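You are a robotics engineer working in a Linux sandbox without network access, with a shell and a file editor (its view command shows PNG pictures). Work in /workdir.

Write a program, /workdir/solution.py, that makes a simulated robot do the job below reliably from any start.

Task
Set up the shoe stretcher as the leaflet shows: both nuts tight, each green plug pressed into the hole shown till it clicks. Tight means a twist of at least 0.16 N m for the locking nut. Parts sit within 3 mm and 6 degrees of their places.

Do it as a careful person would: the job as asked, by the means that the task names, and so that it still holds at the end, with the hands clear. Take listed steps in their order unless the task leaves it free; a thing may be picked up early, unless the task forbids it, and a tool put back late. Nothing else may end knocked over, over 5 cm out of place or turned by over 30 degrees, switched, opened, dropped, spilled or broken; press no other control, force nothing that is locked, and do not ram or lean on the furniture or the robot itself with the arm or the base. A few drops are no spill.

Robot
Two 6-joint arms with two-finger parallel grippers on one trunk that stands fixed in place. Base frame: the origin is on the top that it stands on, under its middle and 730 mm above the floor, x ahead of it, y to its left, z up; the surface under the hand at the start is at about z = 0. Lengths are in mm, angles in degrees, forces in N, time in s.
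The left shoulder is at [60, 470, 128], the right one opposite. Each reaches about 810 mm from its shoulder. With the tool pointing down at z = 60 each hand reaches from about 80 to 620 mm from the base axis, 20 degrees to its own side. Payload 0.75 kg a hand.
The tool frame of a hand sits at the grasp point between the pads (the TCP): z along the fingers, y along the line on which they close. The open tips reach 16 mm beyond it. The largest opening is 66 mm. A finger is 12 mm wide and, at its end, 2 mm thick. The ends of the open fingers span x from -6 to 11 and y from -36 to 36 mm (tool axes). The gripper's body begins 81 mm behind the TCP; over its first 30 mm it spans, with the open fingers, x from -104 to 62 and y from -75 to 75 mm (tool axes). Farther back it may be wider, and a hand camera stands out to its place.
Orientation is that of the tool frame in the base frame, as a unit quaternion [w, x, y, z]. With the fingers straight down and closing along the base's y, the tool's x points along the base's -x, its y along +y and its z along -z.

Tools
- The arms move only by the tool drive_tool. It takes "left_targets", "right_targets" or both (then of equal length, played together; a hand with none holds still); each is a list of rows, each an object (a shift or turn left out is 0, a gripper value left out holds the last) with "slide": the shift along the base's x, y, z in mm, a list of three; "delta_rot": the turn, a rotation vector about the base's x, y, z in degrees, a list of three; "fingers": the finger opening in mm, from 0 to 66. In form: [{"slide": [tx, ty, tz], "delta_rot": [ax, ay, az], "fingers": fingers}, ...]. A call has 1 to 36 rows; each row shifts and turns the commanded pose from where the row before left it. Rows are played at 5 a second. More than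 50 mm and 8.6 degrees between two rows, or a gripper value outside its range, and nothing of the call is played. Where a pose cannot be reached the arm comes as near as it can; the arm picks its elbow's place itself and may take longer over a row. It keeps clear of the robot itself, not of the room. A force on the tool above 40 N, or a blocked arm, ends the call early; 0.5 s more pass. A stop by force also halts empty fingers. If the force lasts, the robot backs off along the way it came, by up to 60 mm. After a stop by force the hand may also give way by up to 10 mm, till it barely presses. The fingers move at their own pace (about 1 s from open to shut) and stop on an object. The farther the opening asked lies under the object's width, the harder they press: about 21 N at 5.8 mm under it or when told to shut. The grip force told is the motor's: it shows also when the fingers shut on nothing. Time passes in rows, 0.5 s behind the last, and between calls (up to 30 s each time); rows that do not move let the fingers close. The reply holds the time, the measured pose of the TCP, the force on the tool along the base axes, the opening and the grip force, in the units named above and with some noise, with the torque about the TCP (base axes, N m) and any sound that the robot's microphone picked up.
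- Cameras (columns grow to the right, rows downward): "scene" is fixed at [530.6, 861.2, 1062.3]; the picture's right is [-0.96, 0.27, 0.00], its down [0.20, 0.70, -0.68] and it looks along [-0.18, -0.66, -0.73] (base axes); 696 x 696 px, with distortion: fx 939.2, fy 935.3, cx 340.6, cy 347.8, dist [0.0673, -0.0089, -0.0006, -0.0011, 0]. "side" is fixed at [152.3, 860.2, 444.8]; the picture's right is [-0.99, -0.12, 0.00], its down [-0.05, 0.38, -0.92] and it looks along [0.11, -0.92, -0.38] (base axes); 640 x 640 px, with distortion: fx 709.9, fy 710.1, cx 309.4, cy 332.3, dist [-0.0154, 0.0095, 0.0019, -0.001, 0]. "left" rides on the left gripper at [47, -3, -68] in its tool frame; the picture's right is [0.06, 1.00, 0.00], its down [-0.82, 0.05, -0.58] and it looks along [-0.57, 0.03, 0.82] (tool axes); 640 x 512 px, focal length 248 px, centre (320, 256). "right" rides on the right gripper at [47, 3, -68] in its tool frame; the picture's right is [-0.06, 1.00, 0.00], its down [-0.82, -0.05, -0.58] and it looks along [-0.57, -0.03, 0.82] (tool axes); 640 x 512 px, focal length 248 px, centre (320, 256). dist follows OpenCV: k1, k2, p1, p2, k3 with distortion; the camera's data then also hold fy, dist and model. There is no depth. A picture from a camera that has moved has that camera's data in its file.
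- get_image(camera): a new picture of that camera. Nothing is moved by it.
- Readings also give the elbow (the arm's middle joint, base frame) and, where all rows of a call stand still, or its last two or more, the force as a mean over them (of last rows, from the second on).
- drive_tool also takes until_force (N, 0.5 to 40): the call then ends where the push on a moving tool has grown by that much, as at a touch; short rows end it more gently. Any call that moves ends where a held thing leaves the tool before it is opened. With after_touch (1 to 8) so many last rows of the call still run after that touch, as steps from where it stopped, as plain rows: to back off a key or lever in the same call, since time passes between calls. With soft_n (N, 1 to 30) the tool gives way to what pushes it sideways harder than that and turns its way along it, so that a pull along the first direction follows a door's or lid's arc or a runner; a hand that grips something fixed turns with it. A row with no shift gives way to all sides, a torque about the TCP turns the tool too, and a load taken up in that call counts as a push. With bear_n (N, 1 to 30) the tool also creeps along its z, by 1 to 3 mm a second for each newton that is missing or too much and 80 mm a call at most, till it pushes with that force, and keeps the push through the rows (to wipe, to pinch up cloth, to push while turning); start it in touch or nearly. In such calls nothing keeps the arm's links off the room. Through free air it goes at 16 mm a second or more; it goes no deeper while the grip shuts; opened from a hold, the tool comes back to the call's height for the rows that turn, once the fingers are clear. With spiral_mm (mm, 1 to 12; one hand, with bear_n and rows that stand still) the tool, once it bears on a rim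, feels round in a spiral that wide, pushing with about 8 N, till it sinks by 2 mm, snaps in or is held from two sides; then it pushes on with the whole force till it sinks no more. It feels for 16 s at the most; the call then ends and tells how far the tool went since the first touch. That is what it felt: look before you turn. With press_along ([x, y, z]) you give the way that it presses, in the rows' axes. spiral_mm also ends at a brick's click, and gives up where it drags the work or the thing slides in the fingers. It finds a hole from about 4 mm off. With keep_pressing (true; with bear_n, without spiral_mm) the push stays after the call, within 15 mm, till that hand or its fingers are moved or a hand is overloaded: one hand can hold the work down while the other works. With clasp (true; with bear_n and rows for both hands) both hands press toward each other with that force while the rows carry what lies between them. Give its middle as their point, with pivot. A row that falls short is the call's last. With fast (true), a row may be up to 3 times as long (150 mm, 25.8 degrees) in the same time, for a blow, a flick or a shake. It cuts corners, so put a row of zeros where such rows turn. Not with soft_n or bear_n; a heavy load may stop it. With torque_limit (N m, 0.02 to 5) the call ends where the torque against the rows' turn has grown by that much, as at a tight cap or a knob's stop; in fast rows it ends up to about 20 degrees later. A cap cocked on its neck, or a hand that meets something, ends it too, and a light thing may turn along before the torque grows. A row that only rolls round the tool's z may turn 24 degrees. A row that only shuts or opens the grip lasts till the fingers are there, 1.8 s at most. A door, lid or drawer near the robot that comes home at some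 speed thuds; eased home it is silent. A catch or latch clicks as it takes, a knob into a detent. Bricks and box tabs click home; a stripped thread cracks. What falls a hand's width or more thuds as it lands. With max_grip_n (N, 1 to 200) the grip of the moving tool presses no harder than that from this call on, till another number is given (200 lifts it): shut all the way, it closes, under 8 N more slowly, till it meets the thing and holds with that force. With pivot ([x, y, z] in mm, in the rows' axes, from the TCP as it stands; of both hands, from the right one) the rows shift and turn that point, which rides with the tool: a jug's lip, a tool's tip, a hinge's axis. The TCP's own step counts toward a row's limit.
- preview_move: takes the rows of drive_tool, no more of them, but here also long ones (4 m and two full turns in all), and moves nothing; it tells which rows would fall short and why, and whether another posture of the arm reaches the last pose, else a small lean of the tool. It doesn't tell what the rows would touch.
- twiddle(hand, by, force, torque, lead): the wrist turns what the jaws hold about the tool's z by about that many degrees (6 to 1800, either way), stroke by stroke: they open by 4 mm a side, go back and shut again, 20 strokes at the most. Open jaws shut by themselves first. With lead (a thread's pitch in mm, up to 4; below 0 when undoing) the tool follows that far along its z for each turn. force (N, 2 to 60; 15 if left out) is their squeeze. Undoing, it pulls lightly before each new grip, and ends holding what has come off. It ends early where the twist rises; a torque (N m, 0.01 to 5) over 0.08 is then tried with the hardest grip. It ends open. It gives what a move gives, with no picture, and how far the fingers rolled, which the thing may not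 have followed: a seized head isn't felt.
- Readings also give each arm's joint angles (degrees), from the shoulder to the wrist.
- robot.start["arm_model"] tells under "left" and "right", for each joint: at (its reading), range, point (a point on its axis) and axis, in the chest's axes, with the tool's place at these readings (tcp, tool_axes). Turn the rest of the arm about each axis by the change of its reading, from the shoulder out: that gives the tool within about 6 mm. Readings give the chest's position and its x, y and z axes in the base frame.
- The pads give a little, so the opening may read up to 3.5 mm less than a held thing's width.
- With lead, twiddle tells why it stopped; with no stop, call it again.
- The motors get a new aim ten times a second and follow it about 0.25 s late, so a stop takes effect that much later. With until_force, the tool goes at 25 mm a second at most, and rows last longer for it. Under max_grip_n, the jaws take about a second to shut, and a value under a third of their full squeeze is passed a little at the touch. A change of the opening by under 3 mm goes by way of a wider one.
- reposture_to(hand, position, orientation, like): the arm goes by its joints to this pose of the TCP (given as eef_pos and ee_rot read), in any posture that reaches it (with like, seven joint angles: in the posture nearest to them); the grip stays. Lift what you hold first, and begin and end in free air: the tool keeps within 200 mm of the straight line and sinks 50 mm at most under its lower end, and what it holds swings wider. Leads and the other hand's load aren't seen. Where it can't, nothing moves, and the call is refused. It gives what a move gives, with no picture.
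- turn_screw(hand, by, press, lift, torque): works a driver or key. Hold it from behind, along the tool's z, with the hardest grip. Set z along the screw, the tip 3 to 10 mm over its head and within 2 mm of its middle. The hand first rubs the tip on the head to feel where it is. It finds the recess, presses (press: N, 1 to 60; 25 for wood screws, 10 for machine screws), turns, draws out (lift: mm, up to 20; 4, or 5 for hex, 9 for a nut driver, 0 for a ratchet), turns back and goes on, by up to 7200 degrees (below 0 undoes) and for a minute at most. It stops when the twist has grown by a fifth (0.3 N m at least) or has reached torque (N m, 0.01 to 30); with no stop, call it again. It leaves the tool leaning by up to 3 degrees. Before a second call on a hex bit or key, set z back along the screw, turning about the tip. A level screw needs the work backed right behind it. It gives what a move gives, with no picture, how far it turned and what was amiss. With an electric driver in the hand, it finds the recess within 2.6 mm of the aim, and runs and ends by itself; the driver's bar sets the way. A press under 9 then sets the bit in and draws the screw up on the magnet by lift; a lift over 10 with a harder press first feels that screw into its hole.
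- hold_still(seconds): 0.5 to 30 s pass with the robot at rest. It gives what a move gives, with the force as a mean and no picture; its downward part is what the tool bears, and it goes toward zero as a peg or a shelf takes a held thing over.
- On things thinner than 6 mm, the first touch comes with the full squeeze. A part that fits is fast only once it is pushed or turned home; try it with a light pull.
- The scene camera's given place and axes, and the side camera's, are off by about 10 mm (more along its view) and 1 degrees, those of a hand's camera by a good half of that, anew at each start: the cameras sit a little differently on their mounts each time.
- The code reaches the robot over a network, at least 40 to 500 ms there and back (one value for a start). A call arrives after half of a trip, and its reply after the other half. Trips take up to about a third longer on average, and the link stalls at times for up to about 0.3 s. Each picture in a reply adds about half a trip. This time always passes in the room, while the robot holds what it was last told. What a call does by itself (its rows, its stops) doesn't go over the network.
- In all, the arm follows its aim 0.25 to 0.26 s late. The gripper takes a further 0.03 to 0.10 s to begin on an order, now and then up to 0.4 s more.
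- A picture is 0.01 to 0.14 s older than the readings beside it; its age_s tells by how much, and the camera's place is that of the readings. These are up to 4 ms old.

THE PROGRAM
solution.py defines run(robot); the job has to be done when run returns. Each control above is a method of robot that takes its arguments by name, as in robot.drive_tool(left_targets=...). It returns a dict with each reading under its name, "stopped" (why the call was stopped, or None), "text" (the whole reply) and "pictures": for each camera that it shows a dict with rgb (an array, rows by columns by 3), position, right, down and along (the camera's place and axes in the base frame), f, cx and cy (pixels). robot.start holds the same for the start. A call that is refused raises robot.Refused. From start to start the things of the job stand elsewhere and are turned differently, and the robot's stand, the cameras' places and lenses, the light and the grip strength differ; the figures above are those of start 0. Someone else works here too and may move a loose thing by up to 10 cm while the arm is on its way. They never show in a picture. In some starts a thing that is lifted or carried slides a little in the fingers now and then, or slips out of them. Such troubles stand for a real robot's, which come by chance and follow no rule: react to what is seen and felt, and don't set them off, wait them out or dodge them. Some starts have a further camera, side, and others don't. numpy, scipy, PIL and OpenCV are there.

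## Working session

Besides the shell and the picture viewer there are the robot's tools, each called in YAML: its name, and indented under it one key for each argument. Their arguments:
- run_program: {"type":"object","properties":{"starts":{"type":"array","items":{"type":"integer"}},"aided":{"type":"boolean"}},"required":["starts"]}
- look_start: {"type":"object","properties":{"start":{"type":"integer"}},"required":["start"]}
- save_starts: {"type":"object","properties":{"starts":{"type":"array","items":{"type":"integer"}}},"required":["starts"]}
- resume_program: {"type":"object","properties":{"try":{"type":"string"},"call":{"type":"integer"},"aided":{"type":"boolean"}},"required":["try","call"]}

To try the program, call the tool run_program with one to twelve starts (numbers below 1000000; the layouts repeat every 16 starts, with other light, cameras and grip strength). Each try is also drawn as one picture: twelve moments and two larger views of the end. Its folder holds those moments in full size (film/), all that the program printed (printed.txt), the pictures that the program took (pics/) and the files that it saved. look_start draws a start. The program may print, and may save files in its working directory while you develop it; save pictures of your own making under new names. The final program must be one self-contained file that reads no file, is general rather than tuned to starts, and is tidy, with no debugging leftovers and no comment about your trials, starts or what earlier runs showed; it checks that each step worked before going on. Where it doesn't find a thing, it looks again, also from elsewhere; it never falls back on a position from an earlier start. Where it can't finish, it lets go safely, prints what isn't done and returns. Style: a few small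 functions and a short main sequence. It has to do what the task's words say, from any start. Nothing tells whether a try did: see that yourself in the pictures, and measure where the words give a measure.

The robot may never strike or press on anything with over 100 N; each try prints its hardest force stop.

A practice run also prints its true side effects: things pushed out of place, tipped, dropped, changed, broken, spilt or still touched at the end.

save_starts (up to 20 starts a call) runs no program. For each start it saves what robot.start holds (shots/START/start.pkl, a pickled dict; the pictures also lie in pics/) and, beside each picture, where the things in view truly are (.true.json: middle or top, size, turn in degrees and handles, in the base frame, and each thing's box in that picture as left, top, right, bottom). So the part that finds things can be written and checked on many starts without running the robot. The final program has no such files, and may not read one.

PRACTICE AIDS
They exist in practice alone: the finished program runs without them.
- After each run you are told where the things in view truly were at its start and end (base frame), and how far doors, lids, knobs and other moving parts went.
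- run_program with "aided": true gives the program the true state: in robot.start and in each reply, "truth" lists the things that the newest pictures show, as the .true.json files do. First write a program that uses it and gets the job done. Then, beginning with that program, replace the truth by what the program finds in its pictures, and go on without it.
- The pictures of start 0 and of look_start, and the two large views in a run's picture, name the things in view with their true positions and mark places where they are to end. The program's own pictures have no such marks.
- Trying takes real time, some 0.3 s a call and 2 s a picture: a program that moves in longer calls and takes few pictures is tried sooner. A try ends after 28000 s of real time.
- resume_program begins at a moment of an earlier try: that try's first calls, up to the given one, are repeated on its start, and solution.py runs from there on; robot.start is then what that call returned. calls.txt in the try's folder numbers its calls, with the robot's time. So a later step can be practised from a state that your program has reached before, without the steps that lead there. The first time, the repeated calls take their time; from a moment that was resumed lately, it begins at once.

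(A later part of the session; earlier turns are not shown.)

```bash
cd /workdir && cat mk.sh && wc -l src/*.py devlog.py dv.py && cat src/a_geom.py src/b_fit.py
```

```text
cd /workdir; cat src/[a-y]_*.py devlog.py $1 > solution.py; python3 -c "import runpy;runpy.run_path('solution.py')"
   77 src/a_geom.py
  217 src/b_fit.py
  100 src/c_shapes.py
   33 src/d_kin.py
  257 src/e_arm.py
  161 src/f_find.py
  142 src/g_plan.py
  324 src/h_work.py
   64 src/i_main.py
   71 devlog.py
   54 dv.py
 1500 total
import contextlib
import copy
import functools
import itertools

import cv2
import numpy as np
from scipy.spatial import ConvexHull
from scipy.spatial.transform import Rotation

cv2.setNumThreads(1)
X, Y, Z = np.eye(3)


# ---------------------------------------------------------------- poses (4 x 4 matrices; mm and degrees)

def unit(v):
    return v / np.maximum(np.linalg.norm(v, axis=-1, keepdims=True), 1e-9)


def pose(rotation=np.eye(3), place=(0, 0, 0)):
    T = np.eye(4)
    T[:3, :3], T[:3, 3] = rotation, place
    return T


def shift(x=0.0, y=0.0, z=0.0):
    return pose(place=(x, y, z))


def turn(axis, angle):
    return pose(cv2.Rodrigues(np.radians(angle) * np.asarray(axis, float))[0])


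def inv(T):
    return pose(T[:3, :3].T, -T[:3, :3].T @ T[:3, 3])


def apply(T, points):
    """Points carried by a pose, or by each of a stack of poses."""
    return np.asarray(points, float) @ np.swapaxes(T[..., :3, :3], -1, -2) + (T[:, None, :3, 3] if T.ndim > 2 else T[:3, 3])


def from_twist(twist):
    return shift(*twist[:3]) @ turn(twist[3:], 1)


def twist_of(T):
    return np.r_[T[:3, 3], Rotation.from_matrix(T[:3, :3]).as_rotvec(degrees=True)]


def difference(A, B):
    """Shift and turn, along the base's axes, that take pose A to pose B."""
    return twist_of(pose(B[:3, :3] @ A[:3, :3].T, B[:3, 3] - A[:3, 3]))


def moved(T, twist):
    """Pose T shifted, and turned about its own origin, along the base's axes."""
    return pose(turn(twist[3:], 1)[:3, :3] @ T[:3, :3], T[:3, 3] + twist[:3])


def angle_between(a, b):
    return np.degrees(np.arccos(np.clip(unit(a) @ unit(b), -1, 1)))


def swing(a, b):
    """The shortest turn that takes direction a to direction b."""
    axis = np.cross(a, b)
    if np.linalg.norm(axis) < 1e-6:
        axis = np.cross(a, X if abs(unit(a)[0]) < 0.9 else Y)
    return turn(unit(axis), angle_between(a, b))


def heading(v):
    return np.degrees(np.arctan2(v[1], v[0]))


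# ---------------------------------------------------------------- fitting shapes to the edges in a picture

# How a thing differs from what is around it, as weights on the six `traits` of a colour.
GREEN, BLUE, YELLOW, RED = (-0.5, 1, -0.5, 0, 0, 0), (-1, 0, 1, 0, 0, 0), (1, 0, -1, 0, 0, 0), (1, -1, 0, 0, 0, 0)
DARK, PALE, BRASS, PLAIN = (0, 0, 0, -0.1, 0, 0), (0, 0, 0, 0, 0.12, 0), (0, 0, 0, 0, 0, 0.5), (0, 0, 0, 0, 0, 0)
CONTRAST = np.array([[0.33, 0.33, 0.33], [1.2, -1.2, 0], [0.5, 0.5, -1]], np.float32)


class Solid:
    """A convex piece. It shows its silhouette and its creases that are sharper than `crease` degrees."""

    def __init__(self, points, tint=PLAIN, crease=180):
        hull = ConvexHull(points)
        face, corner = np.nonzero(hull.neighbors > np.arange(len(hull.neighbors))[:, None])
        normals = np.stack([hull.equations[face, :3], hull.equations[hull.neighbors[face, corner], :3]], 1)
        ends = hull.points[np.stack([hull.simplices[face, (corner + k) % 3] for k in (1, 2)], 1)]
        bend = (normals[:, 0] * normals[:, 1]).sum(1)
        real = bend < 0.99999
        self.ends, self.normals, self.sharp = ends[real], normals[real], bend[real] < np.cos(np.radians(crease))
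        self.points, self.tint = hull.points[hull.vertices], tint
        self.planes = np.unique(hull.equations.round(4), axis=0)

    def edges(self, eye):
        """The edges that face the eye: their ends, a direction that points out of the piece, and their tints."""
        facing = ((eye - self.ends[:, :1]) * self.normals).sum(2) > 0
        rim = facing[:, 0] != facing[:, 1]
        seen = rim | (self.sharp & facing[:, 0])
        return self.ends[seen], self.normals[seen].sum(1), np.outer(rim[seen], self.tint)


class Mark:
    """A line on a surface, seen from within `cone` degrees of `normal`. A loop has the tint on its inside."""
    planes = None

    def __init__(self, points, normal, tint=PLAIN, cone=80, inside=None):
        self.points = np.asarray(points, float)
        self.ends = np.stack([self.points[:-1], self.points[1:]], 1)
        self.outward = self.ends.mean(1) - (self.points.mean(0) if inside is None else inside)
        self.normal, self.tint, self.least = unit(np.asarray(normal, float)), tint, np.cos(np.radians(cone))

    def edges(self, eye):
        seen = unit(eye - self.ends[:, 0]) @ self.normal > self.least
        return self.ends[seen], self.outward[seen], np.tile(self.tint, (seen.sum(), 1))


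def hidden(planes, eye, points, margin):
    """Which points lie in or behind a convex piece that is grown by the margin."""
    at_eye = planes[:, :3] @ eye + planes[:, 3] - margin
    at_point = points @ planes[:, :3].T + planes[:, 3] - margin
    with np.errstate(divide="ignore", invalid="ignore"):
        crossing = at_eye / (at_eye - at_point)
    enter = np.where(at_eye > 0, np.where(at_point < 0, crossing, 9), 0).max(1)
    leave = np.where((at_eye <= 0) & (at_point > 0), crossing, 1).min(1)
    return enter < leave


class Picture:
    """A hand camera's picture. `camera` is its pose, and `fingers` marks the pixels that the fingers cover."""

    def __init__(self, data, gain=1.0):
        self.rgb = data["rgb"].astype(np.float32) * np.float32(gain)
        self.f, self.centre = data["f"], np.array([data["cx"], data["cy"]]) - 0.5
        self.size = np.array(self.rgb.shape[1::-1])
        self.fingers = np.zeros(self.rgb.shape[:2], np.uint8)
        self.camera, self.located = np.eye(4), False

    def pixels(self, points):
        """Where points that are given in the camera's frame show."""
        return points[..., :2] / np.maximum(points[..., 2:], 1.0) * self.f + self.centre

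    def project(self, points):
        return self.pixels(apply(inv(self.camera), points))

    def ray(self, pixel):
        return self.camera[:3, :3] @ unit(np.r_[(np.asarray(pixel) - self.centre) / self.f, 1])

    def at_height(self, pixel, z):
        ray = self.ray(pixel)
        return self.camera[:3, 3] + ray * (z - self.camera[2, 3]) / min(ray[2], -1e-3)

    def clear(self, pixels, border=4):
        """Which pixels lie inside the picture and off the fingers."""
        within = np.clip(pixels, border, self.size - 1 - border)
        column, row = np.moveaxis(np.rint(within).astype(int), -1, 0)
        return (within == pixels).all(-1) & (self.fingers[row, column] == 0)

    def covered(self, clouds, width):
        """Marks the pixels that convex clouds of points cover, which are given in the camera's frame, and a rim."""
        mask = np.zeros_like(self.fingers)
        for points in clouds:
            cv2.fillConvexPoly(mask, cv2.convexHull(np.clip(self.pixels(points), -9000, 9000).round().astype(np.int32)), 1)
        return cv2.dilate(mask, np.ones((2 * width + 1,) * 2, np.uint8))

    def sample(self, pixels):
        pixels = np.atleast_2d(pixels).astype(np.float32)
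        grid = pixels if pixels.ndim == 3 else pixels[None]
        return cv2.remap(self.rgb, grid, None, cv2.INTER_LINEAR, borderMode=cv2.BORDER_REPLICATE).reshape(
            pixels.shape[:-1] + (3,))


def traits(rgb):
    """A colour's shares of red, green and blue, its brightness, and how much it looks like pale wood and like brass."""
    total = rgb.sum(-1, keepdims=True) + 30
    red, yellow = np.moveaxis(-np.diff(np.log(rgb + 5), axis=-1), -1, 0)[..., None]
    pale = np.clip((yellow - 0.14) / 0.1, 0, 1) * np.clip((0.24 - red) / 0.06, 0, 1) * (red > -0.1)
    brass = np.clip((yellow - 0.55) / 0.4, 0, 1) * (red > 0) * (red < 0.7 * yellow)
    return np.concatenate([(rgb + 10) / total, np.log(total / 330), pale, brass], -1)


def outline(picture, shape, seen_as, screens=(), most=500):
    """Points on the visible edges of a shape whose pose in the camera's frame is `seen_as`.

    `screens` are pairs of a piece and its pose in the camera's frame that may stand in front.
    Returns the points, the edges' outward normals in the picture, and their tints."""
    eye = inv(seen_as)[:3, 3]
    found = [piece.edges(eye) for piece in shape]
    ends, outward, tints = (np.concatenate(part) for part in zip(*found))
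    on_solid = np.repeat([piece.planes is not None for piece in shape], [len(part[0]) for part in found])
    along, sight = ends[:, 1] - ends[:, 0], ends.mean(1) - eye
    across = np.cross(along, sight)
    length = np.linalg.norm(across, axis=1) / np.maximum((sight ** 2).sum(1), 60.0 ** 2) * picture.f
    total = np.cumsum(length)
    marks = np.arange(1.0, total[-1], 2.5) if len(total) else np.zeros(0)
    edge = np.searchsorted(total, marks)
    points = ends[edge, 1] - along[edge] * ((total[edge] - marks) / length[edge])[:, None]
    in_camera = apply(seen_as, points)
    keep = np.flatnonzero((in_camera[:, 2] > 15) & picture.clear(picture.pixels(in_camera)))
    keep = keep[::len(keep) // most + 1]
    for piece in shape:
        if piece.planes is not None:
            keep = keep[~(on_solid[edge[keep]] & hidden(piece.planes, eye, points[keep], -0.3))]
    for piece, place in screens:
        keep = keep[~hidden(piece.planes, inv(place)[:3, 3], apply(inv(place), in_camera[keep]), 1.0)]
    edge = edge[keep]
    normals = across[edge] * np.where((across[edge] * outward[edge]).sum(1) < 0, -1, 1)[:, None]
    return points[keep], unit((normals @ seen_as[:3, :3].T)[:, :2]), tints[edge]


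def edge_candidates(picture, pixels, normals, tints, reach, count=4):
    """The likeliest edges within reach of each pixel along its normal: how far off they are, and their weights."""
    step = 0.5 if reach < 8 else 1.0
    side = int(2 / step)
    offsets = np.arange(-np.ceil(reach) - 3, np.ceil(reach) + 3.1, step)
    line = pixels[:, None] + offsets[:, None] * normals[:, None]
    tangents = (normals[:, ::-1] * [1, -1])[:, None]
    colours = sum(picture.sample(line + k * tangents) for k in (-1, 0, 1)) / 3
    slope = cv2.Sobel(colours, -1, 1, 0, ksize=1) @ CONTRAST.T / (2 * step)
    slope = np.linalg.norm(cv2.GaussianBlur(slope, (3, 1), 0), axis=2)
    middle, before, after = slope[:, side:-side], slope[:, side - 1:-side - 1], slope[:, side + 1:1 - side]
    look = traits(colours)
    change = ((look[:, :-2 * side] - look[:, 2 * side:]) * tints[:, None]).sum(2)
    weight = np.clip((middle - 1.0) / (3 + 0.05 * colours[:, side:-side].mean(2)), 0, 1.5) ** 0.7
    weight *= np.where(tints.any(1)[:, None], np.clip(0.2 + change / 0.03, 0.02, 1), 0.5)
    weight *= (middle > before) & (middle >= after) & picture.clear(line[:, side:-side], 2)
    where = offsets[side:-side] + 0.5 * step * (before - after) / np.minimum(before - 2 * middle + after, -1e-6)
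    best = np.argsort(-weight, 1)[:, :count]
    return np.take_along_axis(where, best, 1), np.take_along_axis(weight, best, 1)


class Sight:
    """One shape in one picture; its pose in the camera's frame is `before @ correction @ after`."""

    def __init__(self, picture, shape, before, after=np.eye(4), screens=(), most=500):
        self.picture, self.shape, self.before, self.after = picture, shape, before, after
        self.screens, self.most = screens, most

    def measure(self, correction, reach):
        seen_as = self.before @ correction @ self.after
        points, self.normals, tints = outline(self.picture, self.shape, seen_as, self.screens, self.most)
        self.points, self.pixels = apply(self.after, points), self.picture.pixels(apply(seen_as, points))
        self.tinted = tints.any(1)
        if len(points):
            self.offsets, self.weights = edge_candidates(self.picture, self.pixels, self.normals, tints, reach)
        return len(points)

    def equations(self, correction, spread):
        """Each edge point's slope, gap to the edges near it, and weight."""
        T = self.before @ correction
        points = apply(T, self.points)
        gaps = self.offsets - ((self.picture.pixels(points) - self.pixels) * self.normals).sum(1)[:, None]
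        weights = self.weights * np.exp(-0.5 * (gaps / spread) ** 2)
        total = weights.sum(1)
        depth = np.maximum(points[:, 2:], 1.0)
        slope = np.c_[self.normals, -(self.normals * points[:, :2] / depth).sum(1)] * self.picture.f / depth
        slope = slope @ T[:3, :3]
        slope = np.c_[slope, np.radians(np.cross(self.points, slope))]
        return slope, (weights * gaps).sum(1) / (total + 1e-9), total / (total + 0.25)


def spread_of(*sigmas):
    return np.diag(np.square(np.array(sigmas, float)))


class Fit:
    """The correction that best lays the sights on their pictures' edges, given its expected covariance.

    `support` is the share of edge points that found an edge, and `certainty` the inverse covariance."""

    def __init__(self, sights, covariance, reaches):
        self.correction, self.support, self.count = np.eye(4), 0.0, 0
        self.certainty = np.zeros((6, 6))
        prior = np.linalg.inv(covariance)
        for reach in reaches:
            live = [sight for sight in sights if sight.measure(self.correction, reach)]
            if not live:
                self.support, self.count = 0.0, 0
                return
            for spread in np.maximum(reach * np.array([0.6, 0.45, 0.33, 0.25, 0.18, 0.13]), 0.7):
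                parts = [sight.equations(self.correction, spread) for sight in live]
                slope, gap, weight = (np.concatenate(part) for part in zip(*parts))
                weighted = slope.T * weight / (4 * spread ** 2)
                self.certainty = weighted @ slope
                step = np.linalg.solve(self.certainty + prior, weighted @ gap - prior @ twist_of(self.correction))
                self.correction = self.correction @ from_twist(step)
            self.support, self.count = weight.mean() / 0.8, len(weight)
```

```bash
cd /workdir && cat src/c_shapes.py src/d_kin.py
```

```text
# ---------------------------------------------------------------- the shapes of things

def box(x0, x1, y0, y1, z0, z1, chamfer=0.0):
    c = chamfer
    return np.array([*itertools.product((x0, x1), (y0, y1), (z0, z1 - c)),
                     *itertools.product((x0 + c, x1 - c), (y0 + c, y1 - c), (z1,))], float)


def circle(radius, z, sides=20):
    angles = np.linspace(0, 2 * np.pi, sides + 1)
    return np.c_[radius * np.cos(angles), radius * np.sin(angles), np.full(sides + 1, z)]


def lathe(profile, sides=20):
    return np.vstack([circle(radius, z, sides)[1:] for radius, z in profile])


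def along_edges(solids, spacing):
    """Points about `spacing` apart on the edges of convex pieces."""
    points = np.vstack([np.linspace(*solid.ends.swapaxes(0, 1), 24).reshape(-1, 3) for solid in solids])
    return points[np.unique(np.rint(points / spacing), axis=0, return_index=True)[1]]


def station_shape(y):
    wedge = [(x, y + side * half, z) for x, half in ((-60, 2.7), (-20.5, 7)) for side in (1, -1) for z in (40, 48.5)]
    return [Solid(box(-99, 133, y - 39.7, y + 39.7, 28, 40), YELLOW, 60),
            Solid(box(85, 105, y - 5.8, y + 5.8, 40, 78, 2)),
            Solid(lathe([(4, 78), (4, 93), (3, 94)], 12) + [95, y, 0]),
            Solid(box(-70, -20, y + 20, y + 28, 40, 48, 2)),
            Solid(box(-70, -20, y - 28, y - 20, 40, 48, 2)),
            Solid(wedge, YELLOW, 60),
            Solid(lathe([(3.8, -20), (3.8, 50)], 8)[:, [2, 0, 1]] + [0, y, 44.5], DARK)]


BED = [Solid(box(-140, 140, -135, 135, 12, 28, 2), BLUE), *station_shape(72), *station_shape(-72)]
RACK_HOLES = [(-110, y) for y in (240, 300, -240, -300)]
BOARD = [Solid(box(-125, -95, y - 50, y + 50, 12, 22), YELLOW) for y in (270, -270)]
BOARD += [Mark(circle(4, 22, 12) + [x, y, 0], Z, DARK) for x, y in RACK_HOLES]
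BOARD += [Mark([(-152, -406, 12), (-152, 406, 12), (152, 406, 12), (152, -406, 12), (-152, -406, 12)], Z, BLUE, 88)]
FURNITURE = np.array([(-155, 155, -420, 420, 12), (-155, 155, 406, 420, 24), (-155, 155, -420, -406, 24),
                      (-125, -95, 220, 320, 22), (-125, -95, -320, -220, 22), (-140, 140, -135, 135, 28),
                      *[(x0, x1, y - half, y + half, top) for y in (72, -72) for x0, x1, half, top in
                        ((-99, 133, 40, 40), (-70, -20, 28, 48), (-20, 50, 4, 48), (85, 105, 6, 94))]], np.float32)
GRID = np.stack(np.meshgrid(np.arange(-450, 400, 2.0), np.arange(-750, 750, 2.0), indexing="ij"), -1)
FLOOR = np.max([top * ((GRID > (x0, y0)) & (GRID < (x1, y1))).all(-1) for x0, x1, y0, y1, top in FURNITURE], 0)


def cells_of(points):
    """The rows and columns of the grid's cells under the points."""
    index = np.rint((np.asarray(points)[..., :2] - GRID[0, 0]) / 2).astype(int)
    return tuple(np.moveaxis(np.clip(index, 0, np.subtract(FLOOR.shape, 1)), -1, 0))


def heel_shape(tint):
    """The origin lies under the slot, and the round side points along x."""
    arc = np.radians(np.linspace(-90, 90, 9))
    plan = np.r_[[(-32, 25.6), (-32, -25.6)], np.c_[4.1 + 27.9 * np.cos(arc), 25.6 * np.sin(arc)]]
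    points = [(1.8 + scale * x, scale * y, z) for z, scale in ((0, 0.965), (5.6, 1.01), (29, 0.96), (40, 0.805)) for x, y in plan]
    slot = [(10.5 * a, 6.3 * b, 40) for a, b in ((1, 1), (1, -1), (-1, -1), (-1, 1), (1, 1))]
    return [Solid(points, tint, 50), Mark(slot, Z, DARK, inside=(0, 0, 40))]


def toe_holes(length, bulge):
    """The far and the near hole."""
    return np.array([(-43, 16 * bulge, 40.6), (-85, 16 * bulge, 33)]) - [(0, 0, 1.3), (0, 0, 3)] * np.array(length < 130)


def toe_shape(length, bulge, tint):
    """The origin lies at the foot of the back end of the flat side, and the toe points along -x."""
    ribs = [(0, 31.1, 51.7), (0.12, 33.8, 49), (0.25, 36.2, 44.7), (0.4, 37.7, 41.6), (0.55, 38, 38.7), (0.7, 35.6, 34.3),
            (0.82, 30.4, 30), (0.92, 22.4, 25.6), (0.97, 14.3, 22.6), (1, 6.8, 17.6)]
    section = [(0, 0), (0, 1), (0.32, 1), (0.65, 0.953), (0.867, 0.828), (0.962, 0.657), (1, 0.29), (0.99, 0)]
    points = [(-length * along, bulge * width * a, height * b) for along, width, height in ribs for a, b in section]
    return [Solid(points, tint, 50)] + [Mark(circle(5.7, 0, 12) + hole, Z, DARK, 50) for hole in toe_holes(length, bulge)]


NUT = [Solid(lathe([(14.7, 4.5), (14.7, 14), (13.5, 16)], 24), PLAIN, 50), Solid(lathe([(8.2, 0), (8.2, 4.5)], 12), YELLOW),
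       Mark(circle(6.7, 16.2), Z, YELLOW), Mark(circle(4.4, 16.2), Z, DARK),
       Mark(circle(8.2, 0), -Z, YELLOW), Mark(circle(4.4, 0), -Z, DARK)]
PLUG = [Solid(lathe([(9.9, 6.8), (9.9, 15.4), (9.1, 17.3), (7, 20.2), (3, 21.8)]), GREEN, 70),
        Solid(lathe([(2.9, 0), (2.9, 7)], 10))]

FINGER_EDGE = np.array([(17.4, 18.1, -25), (8.6, 1, 16.3), (8.6, 0, 16.3), (-1.5, 0, 16.3), (-23.6, 6.2, -45)])
FINGER_PIECES = [np.r_[FINGER_EDGE, [(-1.5, 1, 16.3), (-23.6, 27, -45), (19, 5, -32), (19, 21, -32)]],
                 np.array([(x, y, z) for x, z in ((18, -28), (29, -40), (32, -52), (27, -66), (-30, -66), (-24, -45))
                           for y in (5 - (z + 28) / 10, 21 - (z + 28) / 2.2)]),
                 box(-30, 27, 8, 42, -81, -62)]


def finger_edges(opening):
    lines = []
    for side in (1, -1):
        line = (FINGER_EDGE + [0, opening / 2, 0]) * [1, side, 1]
        inside = np.array([0, side * (opening / 2 + 14), -30])
        lines += [Mark(part, (1, 0, -1), DARK, 170, inside) for part in (line[:2], line[2:])]
    return lines


def finger_clouds(opening):
    return [(piece + [0, opening / 2, 0]) * [1, side, 1] for piece in FINGER_PIECES for side in (1, -1)]


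# ---------------------------------------------------------------- the arms' joints

UPPER_ARM, FOREARM, HAND = np.array([59.55, 0, 300]), 300.0, 199.7
LOWEST, HIGHEST = np.array([[-174, -101, 16, -174, -103, -174], [174, 68, 175, 174, 124, 174]], float)


class Chain:
    """The six joints of one arm: waist, shoulder, elbow, forearm roll, wrist pitch and wrist roll."""

    def __init__(self, side):
        self.side, self.shoulder = side, np.array([60, 470.0 * side, 128])
        self.axes = np.array([-side * Z, Y, Y, -side * Z, Y, -side * Z])
        self.links = np.array([self.shoulder, (0, 0, 0), UPPER_ARM, FOREARM * Z, (0, 0, 0), (0, 0, 0)])

    def tool(self, angles):
        steps = [shift(*link) @ turn(axis, angle) for link, axis, angle in zip(self.links, self.axes, angles)]
        return functools.reduce(np.matmul, steps) @ shift(z=HAND)

    def angles(self, tool, least_bend=0):
        """The joint angles that come nearest to a pose, or to a stack of poses, with the elbow up."""
        x, y, z = np.moveaxis(tool[..., :3, 3] - HAND * tool[..., :3, 2] - self.shoulder, -1, 0)
        upper, crook = np.linalg.norm(UPPER_ARM), np.arctan2(UPPER_ARM[0], UPPER_ARM[2])
        stretch = (x * x + y * y + z * z - upper ** 2 - FOREARM ** 2) / (2 * upper * FOREARM)
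        bend = np.arccos(np.clip(stretch, -1, np.cos(np.radians(least_bend))))
        waist, elbow = np.arctan2(y, x), bend + crook
        shoulder = np.arctan2(np.hypot(x, y), z) - crook - np.arctan2(FOREARM * np.sin(bend), upper + FOREARM * np.cos(bend))
        forearm = Rotation.from_euler("ZY", np.stack([waist, shoulder + elbow], -1)).as_matrix()
        wrist = np.swapaxes(forearm, -1, -2) @ tool[..., :3, :3]
        roll, spin = np.arctan2(wrist[..., 1, 2], wrist[..., 0, 2]), np.arctan2(wrist[..., 2, 1], -wrist[..., 2, 0])
        pitch = np.arccos(np.clip(wrist[..., 2, 2], -1, 1))
        return np.degrees(np.stack([waist, shoulder, elbow, roll, pitch, spin], -1)) * self.axes.sum(1)
```

```bash
cd /workdir && cat src/e_arm.py src/f_find.py
```

```text
# ---------------------------------------------------------------- one arm, steered in the bed's frame

DOWN = turn(Y, 180)
FRICTION = np.array([0.1, 0.55, 0.27, 0.18, 0.17, 0.1])
PASSING = slice(20, 26)
CREAM = np.array([190, 180, 160])


class Trouble(Exception):
    """A step went wrong in a way that calls for a fresh look."""


def droop(angles):
    """How many degrees each joint sinks under the arm's weight."""
    upper, fore, hand = np.sin(np.radians(np.cumsum(angles[..., [1, 2, 4]], -1) + [11, 0, 0])).T
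    return np.stack([0 * hand, 1.05 * upper + 0.45 * fore, 0.45 * fore + 0.2 * hand, 0 * hand, 0.15 * hand, 0 * hand], -1)


def camera_pose(data):
    return pose(Rotation.from_matrix(np.array([data["right"], data["down"], data["along"]]).T).as_matrix(), data["position"])


class Arm:
    """The readings are off by some degrees, so each picture of the bed refines `errors`: the place of the base (6),
    the joints' offsets (6), the tool's seat (6), the links' bending (2), and offsets that pass with the posture (6)."""

    def __init__(self, robot, name, side):
        self.robot, self.name, self.side, self.chain = robot, name, side, Chain(side)
        self.snaps = 0
        self.read(robot.start)
        self.told_mount = inv(self.chain.tool(self.angles)) @ camera_pose(robot.start["pictures"][name])
        self.mount, self.gain, self.base = self.told_mount, np.ones(3), np.eye(4)
        self.errors, self.looked_from, self.held = np.zeros(26), self.angles, None
        self.covariance = spread_of(25, 25, 1, 0.1, 0.1, 3, *[2.5] * 6, 1, 1, 1, 0.4, 0.4, 0.4, 0.5, 0.5, *[0.15] * 6)
        self.rest()

    def read(self, reply):
        w, x, y, z = reply[self.name + "_ee_rot"]
        told = pose(Rotation.from_quat([x, y, z, w]).as_matrix(), reply[self.name + "_eef_pos"])
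        self.angles, self.opening = self.chain.angles(told), reply[self.name + "_opening"]
        self.force, self.twist = reply[self.name + "_force"][2], -told[:3, 2] @ reply[self.name + "_ft_torque"]
        self.squeeze = reply[self.name + "_grasp_force"]
        self.snaps += "snap" in reply["text"]
        self.reply = reply  #D

    def offsets(self, angles, errors):
        return errors[6:12] + errors[PASSING] + droop(angles) * [0, errors[18], errors[19], 0, 0, 0]

    def tool_at(self, angles, errors):
        tool = self.chain.tool(angles + self.offsets(angles, errors))
        return self.base @ from_twist(errors[:6]) @ tool @ from_twist(errors[12:18])

    @property
    def tool(self):
        return self.tool_at(self.angles, self.errors)

    @property
    def roll(self):
        return -self.side * self.angles[5]

    def angles_for(self, tool):
        """The joint readings at which the tool has this pose, or this stack of poses."""
        true = self.chain.angles(inv(self.base @ from_twist(self.errors[:6])) @ tool @ inv(from_twist(self.errors[12:18])), 12)
        return true - self.offsets(true, self.errors)

    def picture(self):
        data = self.robot.get_image(camera=self.name)["pictures"][self.name]
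        self.before_picture = self.angles  #D
        self.angles = self.chain.angles(camera_pose(data) @ inv(self.told_mount))
        picture = Picture(data, self.gain)
        return self.mounted(picture)

    def mounted(self, picture):
        picture.camera = self.tool @ self.mount
        picture.fingers = picture.covered([apply(inv(self.mount), cloud) for cloud in finger_clouds(self.opening)], 3)
        return picture

    def find_mount(self, picture):
        """Measure from the fingers' edges where the camera sits on the hand."""
        sight = Sight(picture, finger_edges(self.opening), np.eye(4), inv(self.told_mount))
        picture.fingers = np.zeros_like(picture.fingers)
        fit = Fit([sight], spread_of(8, 8, 8, 0.7, 0.7, 0.7), (50, 25, 12, 5, 3))
        self.mount = self.told_mount @ inv(fit.correction)
        self.mounted(picture)
        return fit.support

    def locate(self, picture, landmarks, screens=()):
        """Refine the arm's errors and the picture's pose from the landmarks; `screens` may hide parts of them."""
        fade = np.ones(26)
        fade[PASSING] = np.exp(-np.linalg.norm(self.angles - self.looked_from) / 25)
        errors = self.errors * fade
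        covariance = self.covariance * np.outer(fade, fade) + np.diag(0.15 ** 2 * (1 - fade ** 2))
        camera = self.tool_at(self.angles, errors) @ self.mount
        slopes = np.array([twist_of(inv(self.tool_at(self.angles, errors + step) @ self.mount) @ camera)
                           for step in np.eye(26) * 0.01]).T / 0.01
        expected = slopes @ covariance @ slopes.T + spread_of(0.3, 0.3, 0.3, 0.08, 0.08, 0.08)
        doubt = np.sqrt(np.trace(expected[:3, :3]) + 20 * np.trace(expected[3:, 3:]))
        reaches = [reach for reach in (30, 18, 10, 6) if reach < 2 * doubt] + [4, 2.5]
        screens = [(piece, inv(camera) @ place) for piece, place in screens]
        fit = Fit([Sight(picture, landmarks, np.eye(4), inv(camera), screens)], expected, reaches)
        if fit.support > 0.5:
            gain = covariance @ slopes.T @ np.linalg.inv(expected)
            errors = errors + gain @ twist_of(fit.correction)
            covariance = covariance - gain @ (expected - np.linalg.inv(np.linalg.inv(expected) + fit.certainty)) @ gain.T
            camera = camera @ inv(fit.correction)
        self.errors, self.covariance, self.looked_from, picture.camera = errors, covariance, self.angles, camera
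        return fit

    def doubt(self, size=1.2):
        """Allow for the bed having been nudged by about so many mm."""
        self.covariance = self.covariance + spread_of(size, size, 0, 0, 0, size / 5, *[0] * 20)

    def find_bed(self, picture):
        """Take the bed's frame from the largest blue patch, and the camera's colours from the board around it."""
        cells = np.stack(np.meshgrid(np.arange(0, 700, 5.0), np.arange(-500, 500, 5.0), [28.0]), -1)[:, :, 0]
        pixels = picture.project(apply(self.base, cells))
        blue = np.where(picture.clear(pixels), traits(picture.sample(pixels)) @ BLUE, np.nan)
        blue = np.nan_to_num(blue - np.nanmean(blue))
        match = cv2.blur(blue, (56, 54)) - 0.5 * cv2.blur(blue, (60, 90))
        middle = cells[np.unravel_index(match.argmax(), match.shape)] * [1, 1, 0]
        guesses = []
        for yaw, x, y in itertools.product((0, -15, 15), (0, -25, 25), (0, -25, 25)):
            guess = copy.copy(self)
            guess.base = inv(shift(*middle) @ shift(x, y) @ turn(Z, yaw))
            guesses.append((guess.locate(copy.copy(picture), BED + BOARD).support, guess.base))
            if guesses[-1][0] > 0.8:
                break
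        support, base = max(guesses, key=lambda guess: guess[0])
        if support < 0.6:
            return False
        self.base = base
        self.locate(picture, BED + BOARD)
        pixels = picture.project([(x, side * y, 12) for x in range(-145, 150, 10) for y in range(150, 220, 10) for side in (1, -1)])
        colours = picture.sample(pixels[picture.clear(pixels)])
        self.gain = CREAM / np.median(colours[colours[:, 2] >= np.median(colours[:, 2])], 0)
        return True

    def rest(self):
        """Have the motors hold the arm where it is. From then on `aim` is the very pose that the robot was told."""
        self.aim, self.lead = np.clip(self.angles - droop(self.angles), LOWEST, HIGHEST), np.zeros(6)
        tool = self.chain.tool(self.aim)
        with contextlib.suppress(self.robot.Refused):
            self.read(self.robot.reposture_to(hand=self.name, position=list(tool[:3, 3]), like=list(np.insert(self.aim, 2, 0)),
                                              orientation=list(np.roll(Rotation.from_matrix(tool[:3, :3]).as_quat(), 1))))

    def play(self, aims, fingers=None, **options):
        """Send the motors through these joint angles, one row each. Returns why the robot stopped, if it did."""
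        for first in range(0, len(aims), 36):
            chunk = aims[first:first + 36]
            tools = [self.chain.tool(angles) for angles in [self.aim, *chunk]]
            rows = [dict(slide=list(step[:3]), delta_rot=list(step[3:])) for step in map(difference, tools, tools[1:])]
            if fingers is not None:
                rows[0]["fingers"] = float(np.clip(fingers, 0, 66))
            try:
                reply = self.robot.drive_tool(**{self.name + "_targets": rows}, **options)
            except self.robot.Refused as refusal:
                self.rest()
                raise Trouble(refusal)
            self.read(reply)
            self.aim = chunk[-1]
            if reply["stopped"] or "out of reach" in reply["text"]:
                self.rest()
                return reply["stopped"] or "out of reach"

    def follow(self, path, pace=1.0, **options):
        """Go through these joint readings, easing in and out, and leading each joint by its friction."""
        start = self.angles
        path = np.clip(np.unwrap([start, *path], period=360, axis=0), LOWEST, HIGHEST)
        tools = [self.chain.tool(angles) for angles in path]
        steps = np.array(list(map(difference, tools, tools[1:])))
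        length = np.r_[0, np.cumsum(np.maximum(np.linalg.norm(steps[:, :3], axis=1) / 40,
                                               np.linalg.norm(steps[:, 3:], axis=1) / 6.5) + 1e-6)]
        count = int(length[-1] / pace + min(2, np.sqrt(3 * length[-1] / pace))) + 1
        speeds = np.minimum(np.minimum(np.arange(1, count + 1), np.arange(count, 0, -1)), 3)
        marks = np.cumsum(speeds) / speeds.sum() * length[-1]
        rows = np.array([np.interp(marks, length, joint) for joint in path.T]).T
        bias = self.aim + droop(start) - start - self.lead
        aims, lead = [], self.lead
        for row, step in zip(rows, np.diff([start, *rows], axis=0)):
            lead = np.clip(lead + 12 * step, -FRICTION, FRICTION)
            aims.append(row - droop(row) + lead + bias * np.exp(-np.linalg.norm(row - start) / 25))
        stopped = self.play(aims + aims[-1:] * int(length[-1] > 0.5), **options)
        if not stopped:
            self.lead = lead
        return stopped

    def line(self, goal, pace=1.0, **options):
        """Move the tool straight to a pose."""
        start = self.tool
        step = difference(start, goal)
        count = int(max(np.linalg.norm(step[:3]) / 15, np.linalg.norm(step[3:]) / 5)) + 1
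        return self.follow(self.angles_for(np.array([moved(start, step * k / count) for k in range(1, count + 1)])), pace, **options)

    def swing_to(self, goal, **options):
        """Move by the joints to a pose."""
        return self.follow(np.linspace(self.angles, self.angles_for(goal), 12)[1:], **options)

    def settle(self, held, goal, tolerance=1.5):
        """Bring a pose that rides with the tool to a goal. Returns whether it got about there."""
        for _ in range(3):
            self.line(goal @ inv(held), 0.6)
            error = difference(self.tool @ held, goal)
            if abs(error[2]) < tolerance and np.linalg.norm(error[:2]) < 3:
                break
        self.nudge(held, goal, 0.8, 2)
        return np.linalg.norm(difference(self.tool @ held, goal)) < 6

    def nudge(self, held, goal, tolerance, tries):
        """Bring a riding pose over the goal by the wrist alone, which moves the tool in finer steps than the arm."""
        def error_at(angles):
            return difference(self.tool_at(angles, self.errors) @ held, goal)[[0, 1, 5]]

        for _ in range(tries):
            error = error_at(self.angles)
            if np.linalg.norm(error[:2]) < tolerance and abs(error[2]) < 0.8:
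                break
            slopes = np.array([error - error_at(self.angles + step) for step in np.eye(6)[3:]]).T
            self.follow([self.angles + np.r_[0, 0, 0, np.clip(np.linalg.solve(slopes, error), -2, 2)]])

    def lower(self, held, goal, height, force):
        """Sink by the shoulder until a riding pose is so high over the goal, the tool bears with that force, or
        something snaps in. The wrist keeps it over the goal. Returns the height that it got to."""
        snaps = self.snaps
        for _ in range(30):
            gap = (self.tool @ held - goal)[2, 3]
            note("      lower", difference(goal, self.tool @ held).round(1), "F %.1f" % self.force)  #D
            if gap < height + 0.5 or self.force > force or self.snaps > snaps:
                break
            if self.force < 12:
                self.nudge(held, goal, 0.6, 3)
            if self.follow([self.angles + np.clip((gap - height) / 9, 0.15, 0.3) * np.eye(6)[1]]):
                break
        return (self.tool @ held - goal)[2, 3]

    def grip(self, opening, force=200):
        return self.play([self.aim] * 2, opening, max_grip_n=force)

    def spin(self, angle, step):
        """Roll the tool about its own z, by so many degrees a row, and let it come to rest."""
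        rows = int(np.ceil(abs(angle) / step))
        shares = np.minimum(np.arange(1, rows + 2) / rows, 1)
        stopped = self.play([self.aim - self.side * np.eye(6)[5] * angle * share for share in shares])
        if stopped:
            raise Trouble(stopped)

    def steady(self, held, goal):
        """Bring a riding pose to a goal for good: rolling to and fro shakes the joints free of their friction."""
        for _ in range(3):
            error = difference(self.tool @ held, goal)[:3]
            note("      steady", -error.round(1), self.lead)  #D
            if np.linalg.norm(error / (2.2, 2.2, 3.2)) < 1 and not self.lead.any():
                break
            change = 0.6 * (self.angles_for(goal @ inv(held)) - self.angles) * [1, 1, 1, 1, 1, 0] - self.lead
            self.lead = np.zeros(6)
            self.play([self.aim + change - self.side * np.eye(6)[5] * roll for roll in 23 * np.r_[0:6, 6:-1:-1, 0]])


# ---------------------------------------------------------------- finding the parts

class Kind:
    """A kind of part.

    `looks`: the colour that gives it away, its body's tint, how much of that it shows at least, and the least support
    at which it counts as seen. `grip`: the point to pinch, how far the fingertips pass it, the width there, how wide
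    the fingers open around it, and the tool's lean that shows it best."""

    def __init__(self, name, shape, looks, grip, count=1):
        self.name, self.shape, self.body, self.count, self.round = name, shape, shape[0], count, count > 1
        self.sign, self.tint, self.least, self.needed = looks
        self.pinch, self.overlap, self.width, self.opening, self.lean = grip
        self.ups = [turn(Y, angle)[:3, 2] for angle in (0, 90, 180, 45, 135)] if self.round else [Z, Y, -Y, X, -X, -Z]
        self.skin = along_edges([piece for piece in shape if piece.planes is not None], 4)
        self.points = np.vstack([piece.points for piece in shape])
        self.middle = (self.body.points.min(0) + self.body.points.max(0)) / 2
        self.size = np.ptp(self.body.points, axis=0).max()

    def resting(self, up, yaw, place):
        """The pose in which it lies on whatever is at that place."""
        T = turn(Z, yaw) @ swing(up, Z) @ shift(*-self.middle)
        return shift(place[0], place[1], FLOOR[cells_of(place)] - apply(T, self.points)[:, 2].min()) @ T


class Thing:
    """A part of some kind at some pose. `support` tells how well it fits the pictures that it was last seen in."""

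    def __init__(self, kind, pose, support=0.0, edges=0):
        self.kind, self.pose, self.support, self.middle = kind, pose, support, apply(pose, kind.middle)
        self.seen, self.score, self.tilt = support > kind.needed, (support - kind.needed) * edges, angle_between(pose[:3, 2], Z)

    def fitted(self, pictures, spread, reaches, others=()):
        """The part as the pictures show it, if it is off by about so many mm and degrees and others may hide it."""
        kind, about = self.kind, shift(*self.middle)
        sights = [Sight(picture, kind.shape, inv(picture.camera) @ about, inv(about) @ self.pose,
                        [(other.kind.body, inv(picture.camera) @ other.pose) for other in others], 250) for picture in pictures]
        fit = Fit(sights, spread_of(*spread), reaches)
        found = about @ fit.correction @ inv(about) @ self.pose
        pixels = [picture.project(apply(found, kind.middle + 0.7 * (kind.body.points - kind.middle))) for picture in pictures]
        colours = np.vstack([picture.sample(uv)[picture.clear(uv)] for picture, uv in zip(pictures, pixels)])
        coloured = len(colours) > 0 and np.percentile(traits(colours) @ kind.tint, 60) > kind.least
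        return Thing(kind, found, fit.support if coloured and fit.count > 15 else 0.0, fit.count)

    def squared(self):
        """The same part; if round, with its y axis level, and upright, on its side or upside down if it nearly is."""
        if not self.kind.round:
            return self
        tilt = 90 * round(self.tilt / 90) if abs(self.tilt - 90 * round(self.tilt / 90)) < 7 else self.tilt
        yaw = heading(self.pose[:3, 2]) if tilt % 180 else 0
        squared = copy.copy(self)
        squared.pose, squared.tilt = shift(*self.middle) @ turn(Z, yaw) @ turn(Y, tilt) @ shift(*-self.kind.middle), tilt
        return squared

    def covers(self, point, margin):
        """Whether a point lies over or under the part."""
        corners = apply(self.pose, self.kind.points)[:, :2].astype(np.float32)
        return cv2.pointPolygonTest(cv2.convexHull(corners), tuple(map(float, point[:2])), True) > -margin


def block_kinds(wood, tint, least, bulge):
    """The heel block, the long toe block and the short one, which bulges to this side."""
    looks = tint, tint, least, 0.7
    return [Kind(f"{wood} heel block", heel_shape(tint), looks, ((0, 0, 18), 8, 52, 66, 0))] + [
        Kind(f"{size} {wood} toe block", toe_shape(length, side, tint), looks, ((-0.43 * length, 18.5 * side, 26), 6, 37.5, 56, 0))
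        for size, length, side in (("long", 140, -bulge), ("short", 120, bulge))]


PALE_BLOCKS, DARK_BLOCKS = block_kinds("pale", PALE, 0.05, 1), block_kinds("dark", RED, 0.14, -1)
NUTS = Kind("locking nut", NUT, (BRASS, DARK, -0.015, 0.5), ((0, 0, 10), 5, 29, 44, 0), 2)
PLUGS = Kind("plug", PLUG, (GREEN, GREEN, 0.12, 0.72), ((0, 0, 12.5), 3.5, 20, 35, -15), 4)
FAMILIES = [DARK_BLOCKS, PALE_BLOCKS, [PLUGS], [NUTS]]
WEDGES = [piece.points for piece in BED if piece.tint == YELLOW and piece.points[:, 2].max() > 45]


def patches(kind, pictures, things):
    """Places where the kind's sign stands out, other than on the known things; the clearest first."""
    cells = np.dstack([GRID, FLOOR + (10 if kind.round else 22)])[60:330]
    known = WEDGES + [apply(thing.pose, thing.kind.points) for thing in things]
    contrast = np.zeros(cells.shape[:2])
    for picture in pictures:
        free = copy.copy(picture)
        clouds = [apply(inv(picture.camera), cloud) for cloud in known]
        free.fingers = picture.fingers | picture.covered([cloud for cloud in clouds if cloud[:, 2].min() > 0], 2)
        pixels = free.project(cells)
        seen = (free.clear(pixels) & (unit(cells - free.camera[:3, 3])[..., 2] < -0.55)).astype(np.float32)
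        level = np.zeros_like(seen)
        level[seen > 0] = traits(free.sample(pixels)[seen > 0]) @ kind.sign
        near, wide = (cv2.GaussianBlur(level, (0, 0), k) / (cv2.GaussianBlur(seen, (0, 0), k) + 0.05)
                      for k in np.array([1, 2.5]) * (3 if kind.round else 6))
        contrast = np.maximum(contrast, (near - wide) * seen)
    peaks = (contrast > 0.012) & (contrast == cv2.dilate(contrast, np.ones((13, 13))))
    return cells[peaks][np.argsort(-contrast[peaks])]


def guesses(kind, ups, picture, place):
    """For each way to lie, the part near the place whose outline best fits the colours."""
    steps = np.linspace(-1, 1, 17) * max(0.4 * kind.size, 14)
    offsets = np.array(list(itertools.product(steps, steps, [0])))
    width = 0.05 * kind.size * picture.f / np.linalg.norm(place - picture.camera[:3, 3]) + 1
    for up in ups:
        for yaw in range(0, 360, 12 if not kind.round else 360 if abs(up[2]) > 0.99 else 30):
            T = kind.resting(up, yaw, place)
            points, normals, tints = outline(picture, kind.shape, inv(picture.camera) @ T, most=60)
            if len(points) < 10:
                yield Thing(kind, T)
                continue
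            pixels = picture.project(apply(T, points) + offsets[:, None])
            change = traits(picture.sample(pixels - width * normals)) - traits(picture.sample(pixels + width * normals))
            change = np.where(tints.any(1), (change * tints).sum(2) / 0.04, np.minimum(abs(change[..., 3]), 0.6))
            score = (np.clip(change, -0.5, 1) * picture.clear(pixels)).mean(1)
            yield Thing(kind, shift(*offsets[score.argmax()]) @ T, score.max())


def views_of(place, radius, pictures):
    """The pictures that show most of a place, the best first."""
    def worth(picture):
        shown = picture.clear(picture.project(np.vstack([circle(k * radius, 0) for k in (0.4, 1)]) + place)).mean()
        sight = picture.camera[:3, 3] - place
        return shown ** 2 * max(unit(sight)[2], 0) * 300 / np.linalg.norm(sight)

    return [picture for picture in sorted(pictures, key=worth, reverse=True) if worth(picture) > 0.15]


def best_fit(kinds, pictures, place, toppled):
    """The part at the place that best fits the pictures, of any of the kinds."""
    fits = []
    for kind in kinds:
        tries = guesses(kind, kind.ups[:6 if toppled or kind.round else 1], pictures[0], place)
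        fits += [guess.fitted(pictures, (8, 8, 6, 10, 10, 10), (6, 4, 2.5) if kind.round else (10, 6, 4, 2.5))
                 for guess in sorted(tries, key=lambda guess: -guess.support)[:3]]
    TRIED.append((place, fits))  #D
    return max((fit for fit in fits if fit.covers(place, 5)), key=lambda fit: fit.support, default=Thing(kinds[0], np.eye(4)))


def way_of_lying(kind, pictures, place, others):
    """The round part near the place, lying in the way that best fits close pictures from several sides."""
    fits = [[guess.fitted([picture], (3, 3, 1.5, 8, 8, 8), (6, 4, 2.5), others)
             for guess in guesses(kind, kind.ups, picture, place)] for picture in pictures]
    TRIED.append((place, list(zip(*fits))))  #D
    best = max(zip(*fits), key=lambda same: sum(fit.score for fit in same))
    return max(best, key=lambda fit: fit.score).squared()


def search(kinds, pictures, things, toppled=False):
    """Add to the things those of the kinds that are still missing and show in the pictures."""
    found = []
    for place in patches(kinds[0], pictures, things)[:25]:
        missing = [kind for kind in kinds if sum(thing.kind is kind for thing in things) < kind.count]
        views = views_of(place, 0.6 * max(kind.size for kind in kinds), pictures)[:2]
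        if missing and views and not any(thing.covers(place, 5) for thing in things):
            best = best_fit(missing, views, place, toppled)
            if best.seen and not any(thing.covers(best.middle, 0) for thing in things):
                (things if best.support > 0.82 else found).append(best)
    for thing in sorted(found, key=lambda thing: -thing.support):
        count = sum(other.kind is thing.kind for other in things)
        if count < thing.kind.count and not any(other.covers(thing.middle, 0) for other in things):
            things.append(thing)
TRIED = []  #D
```

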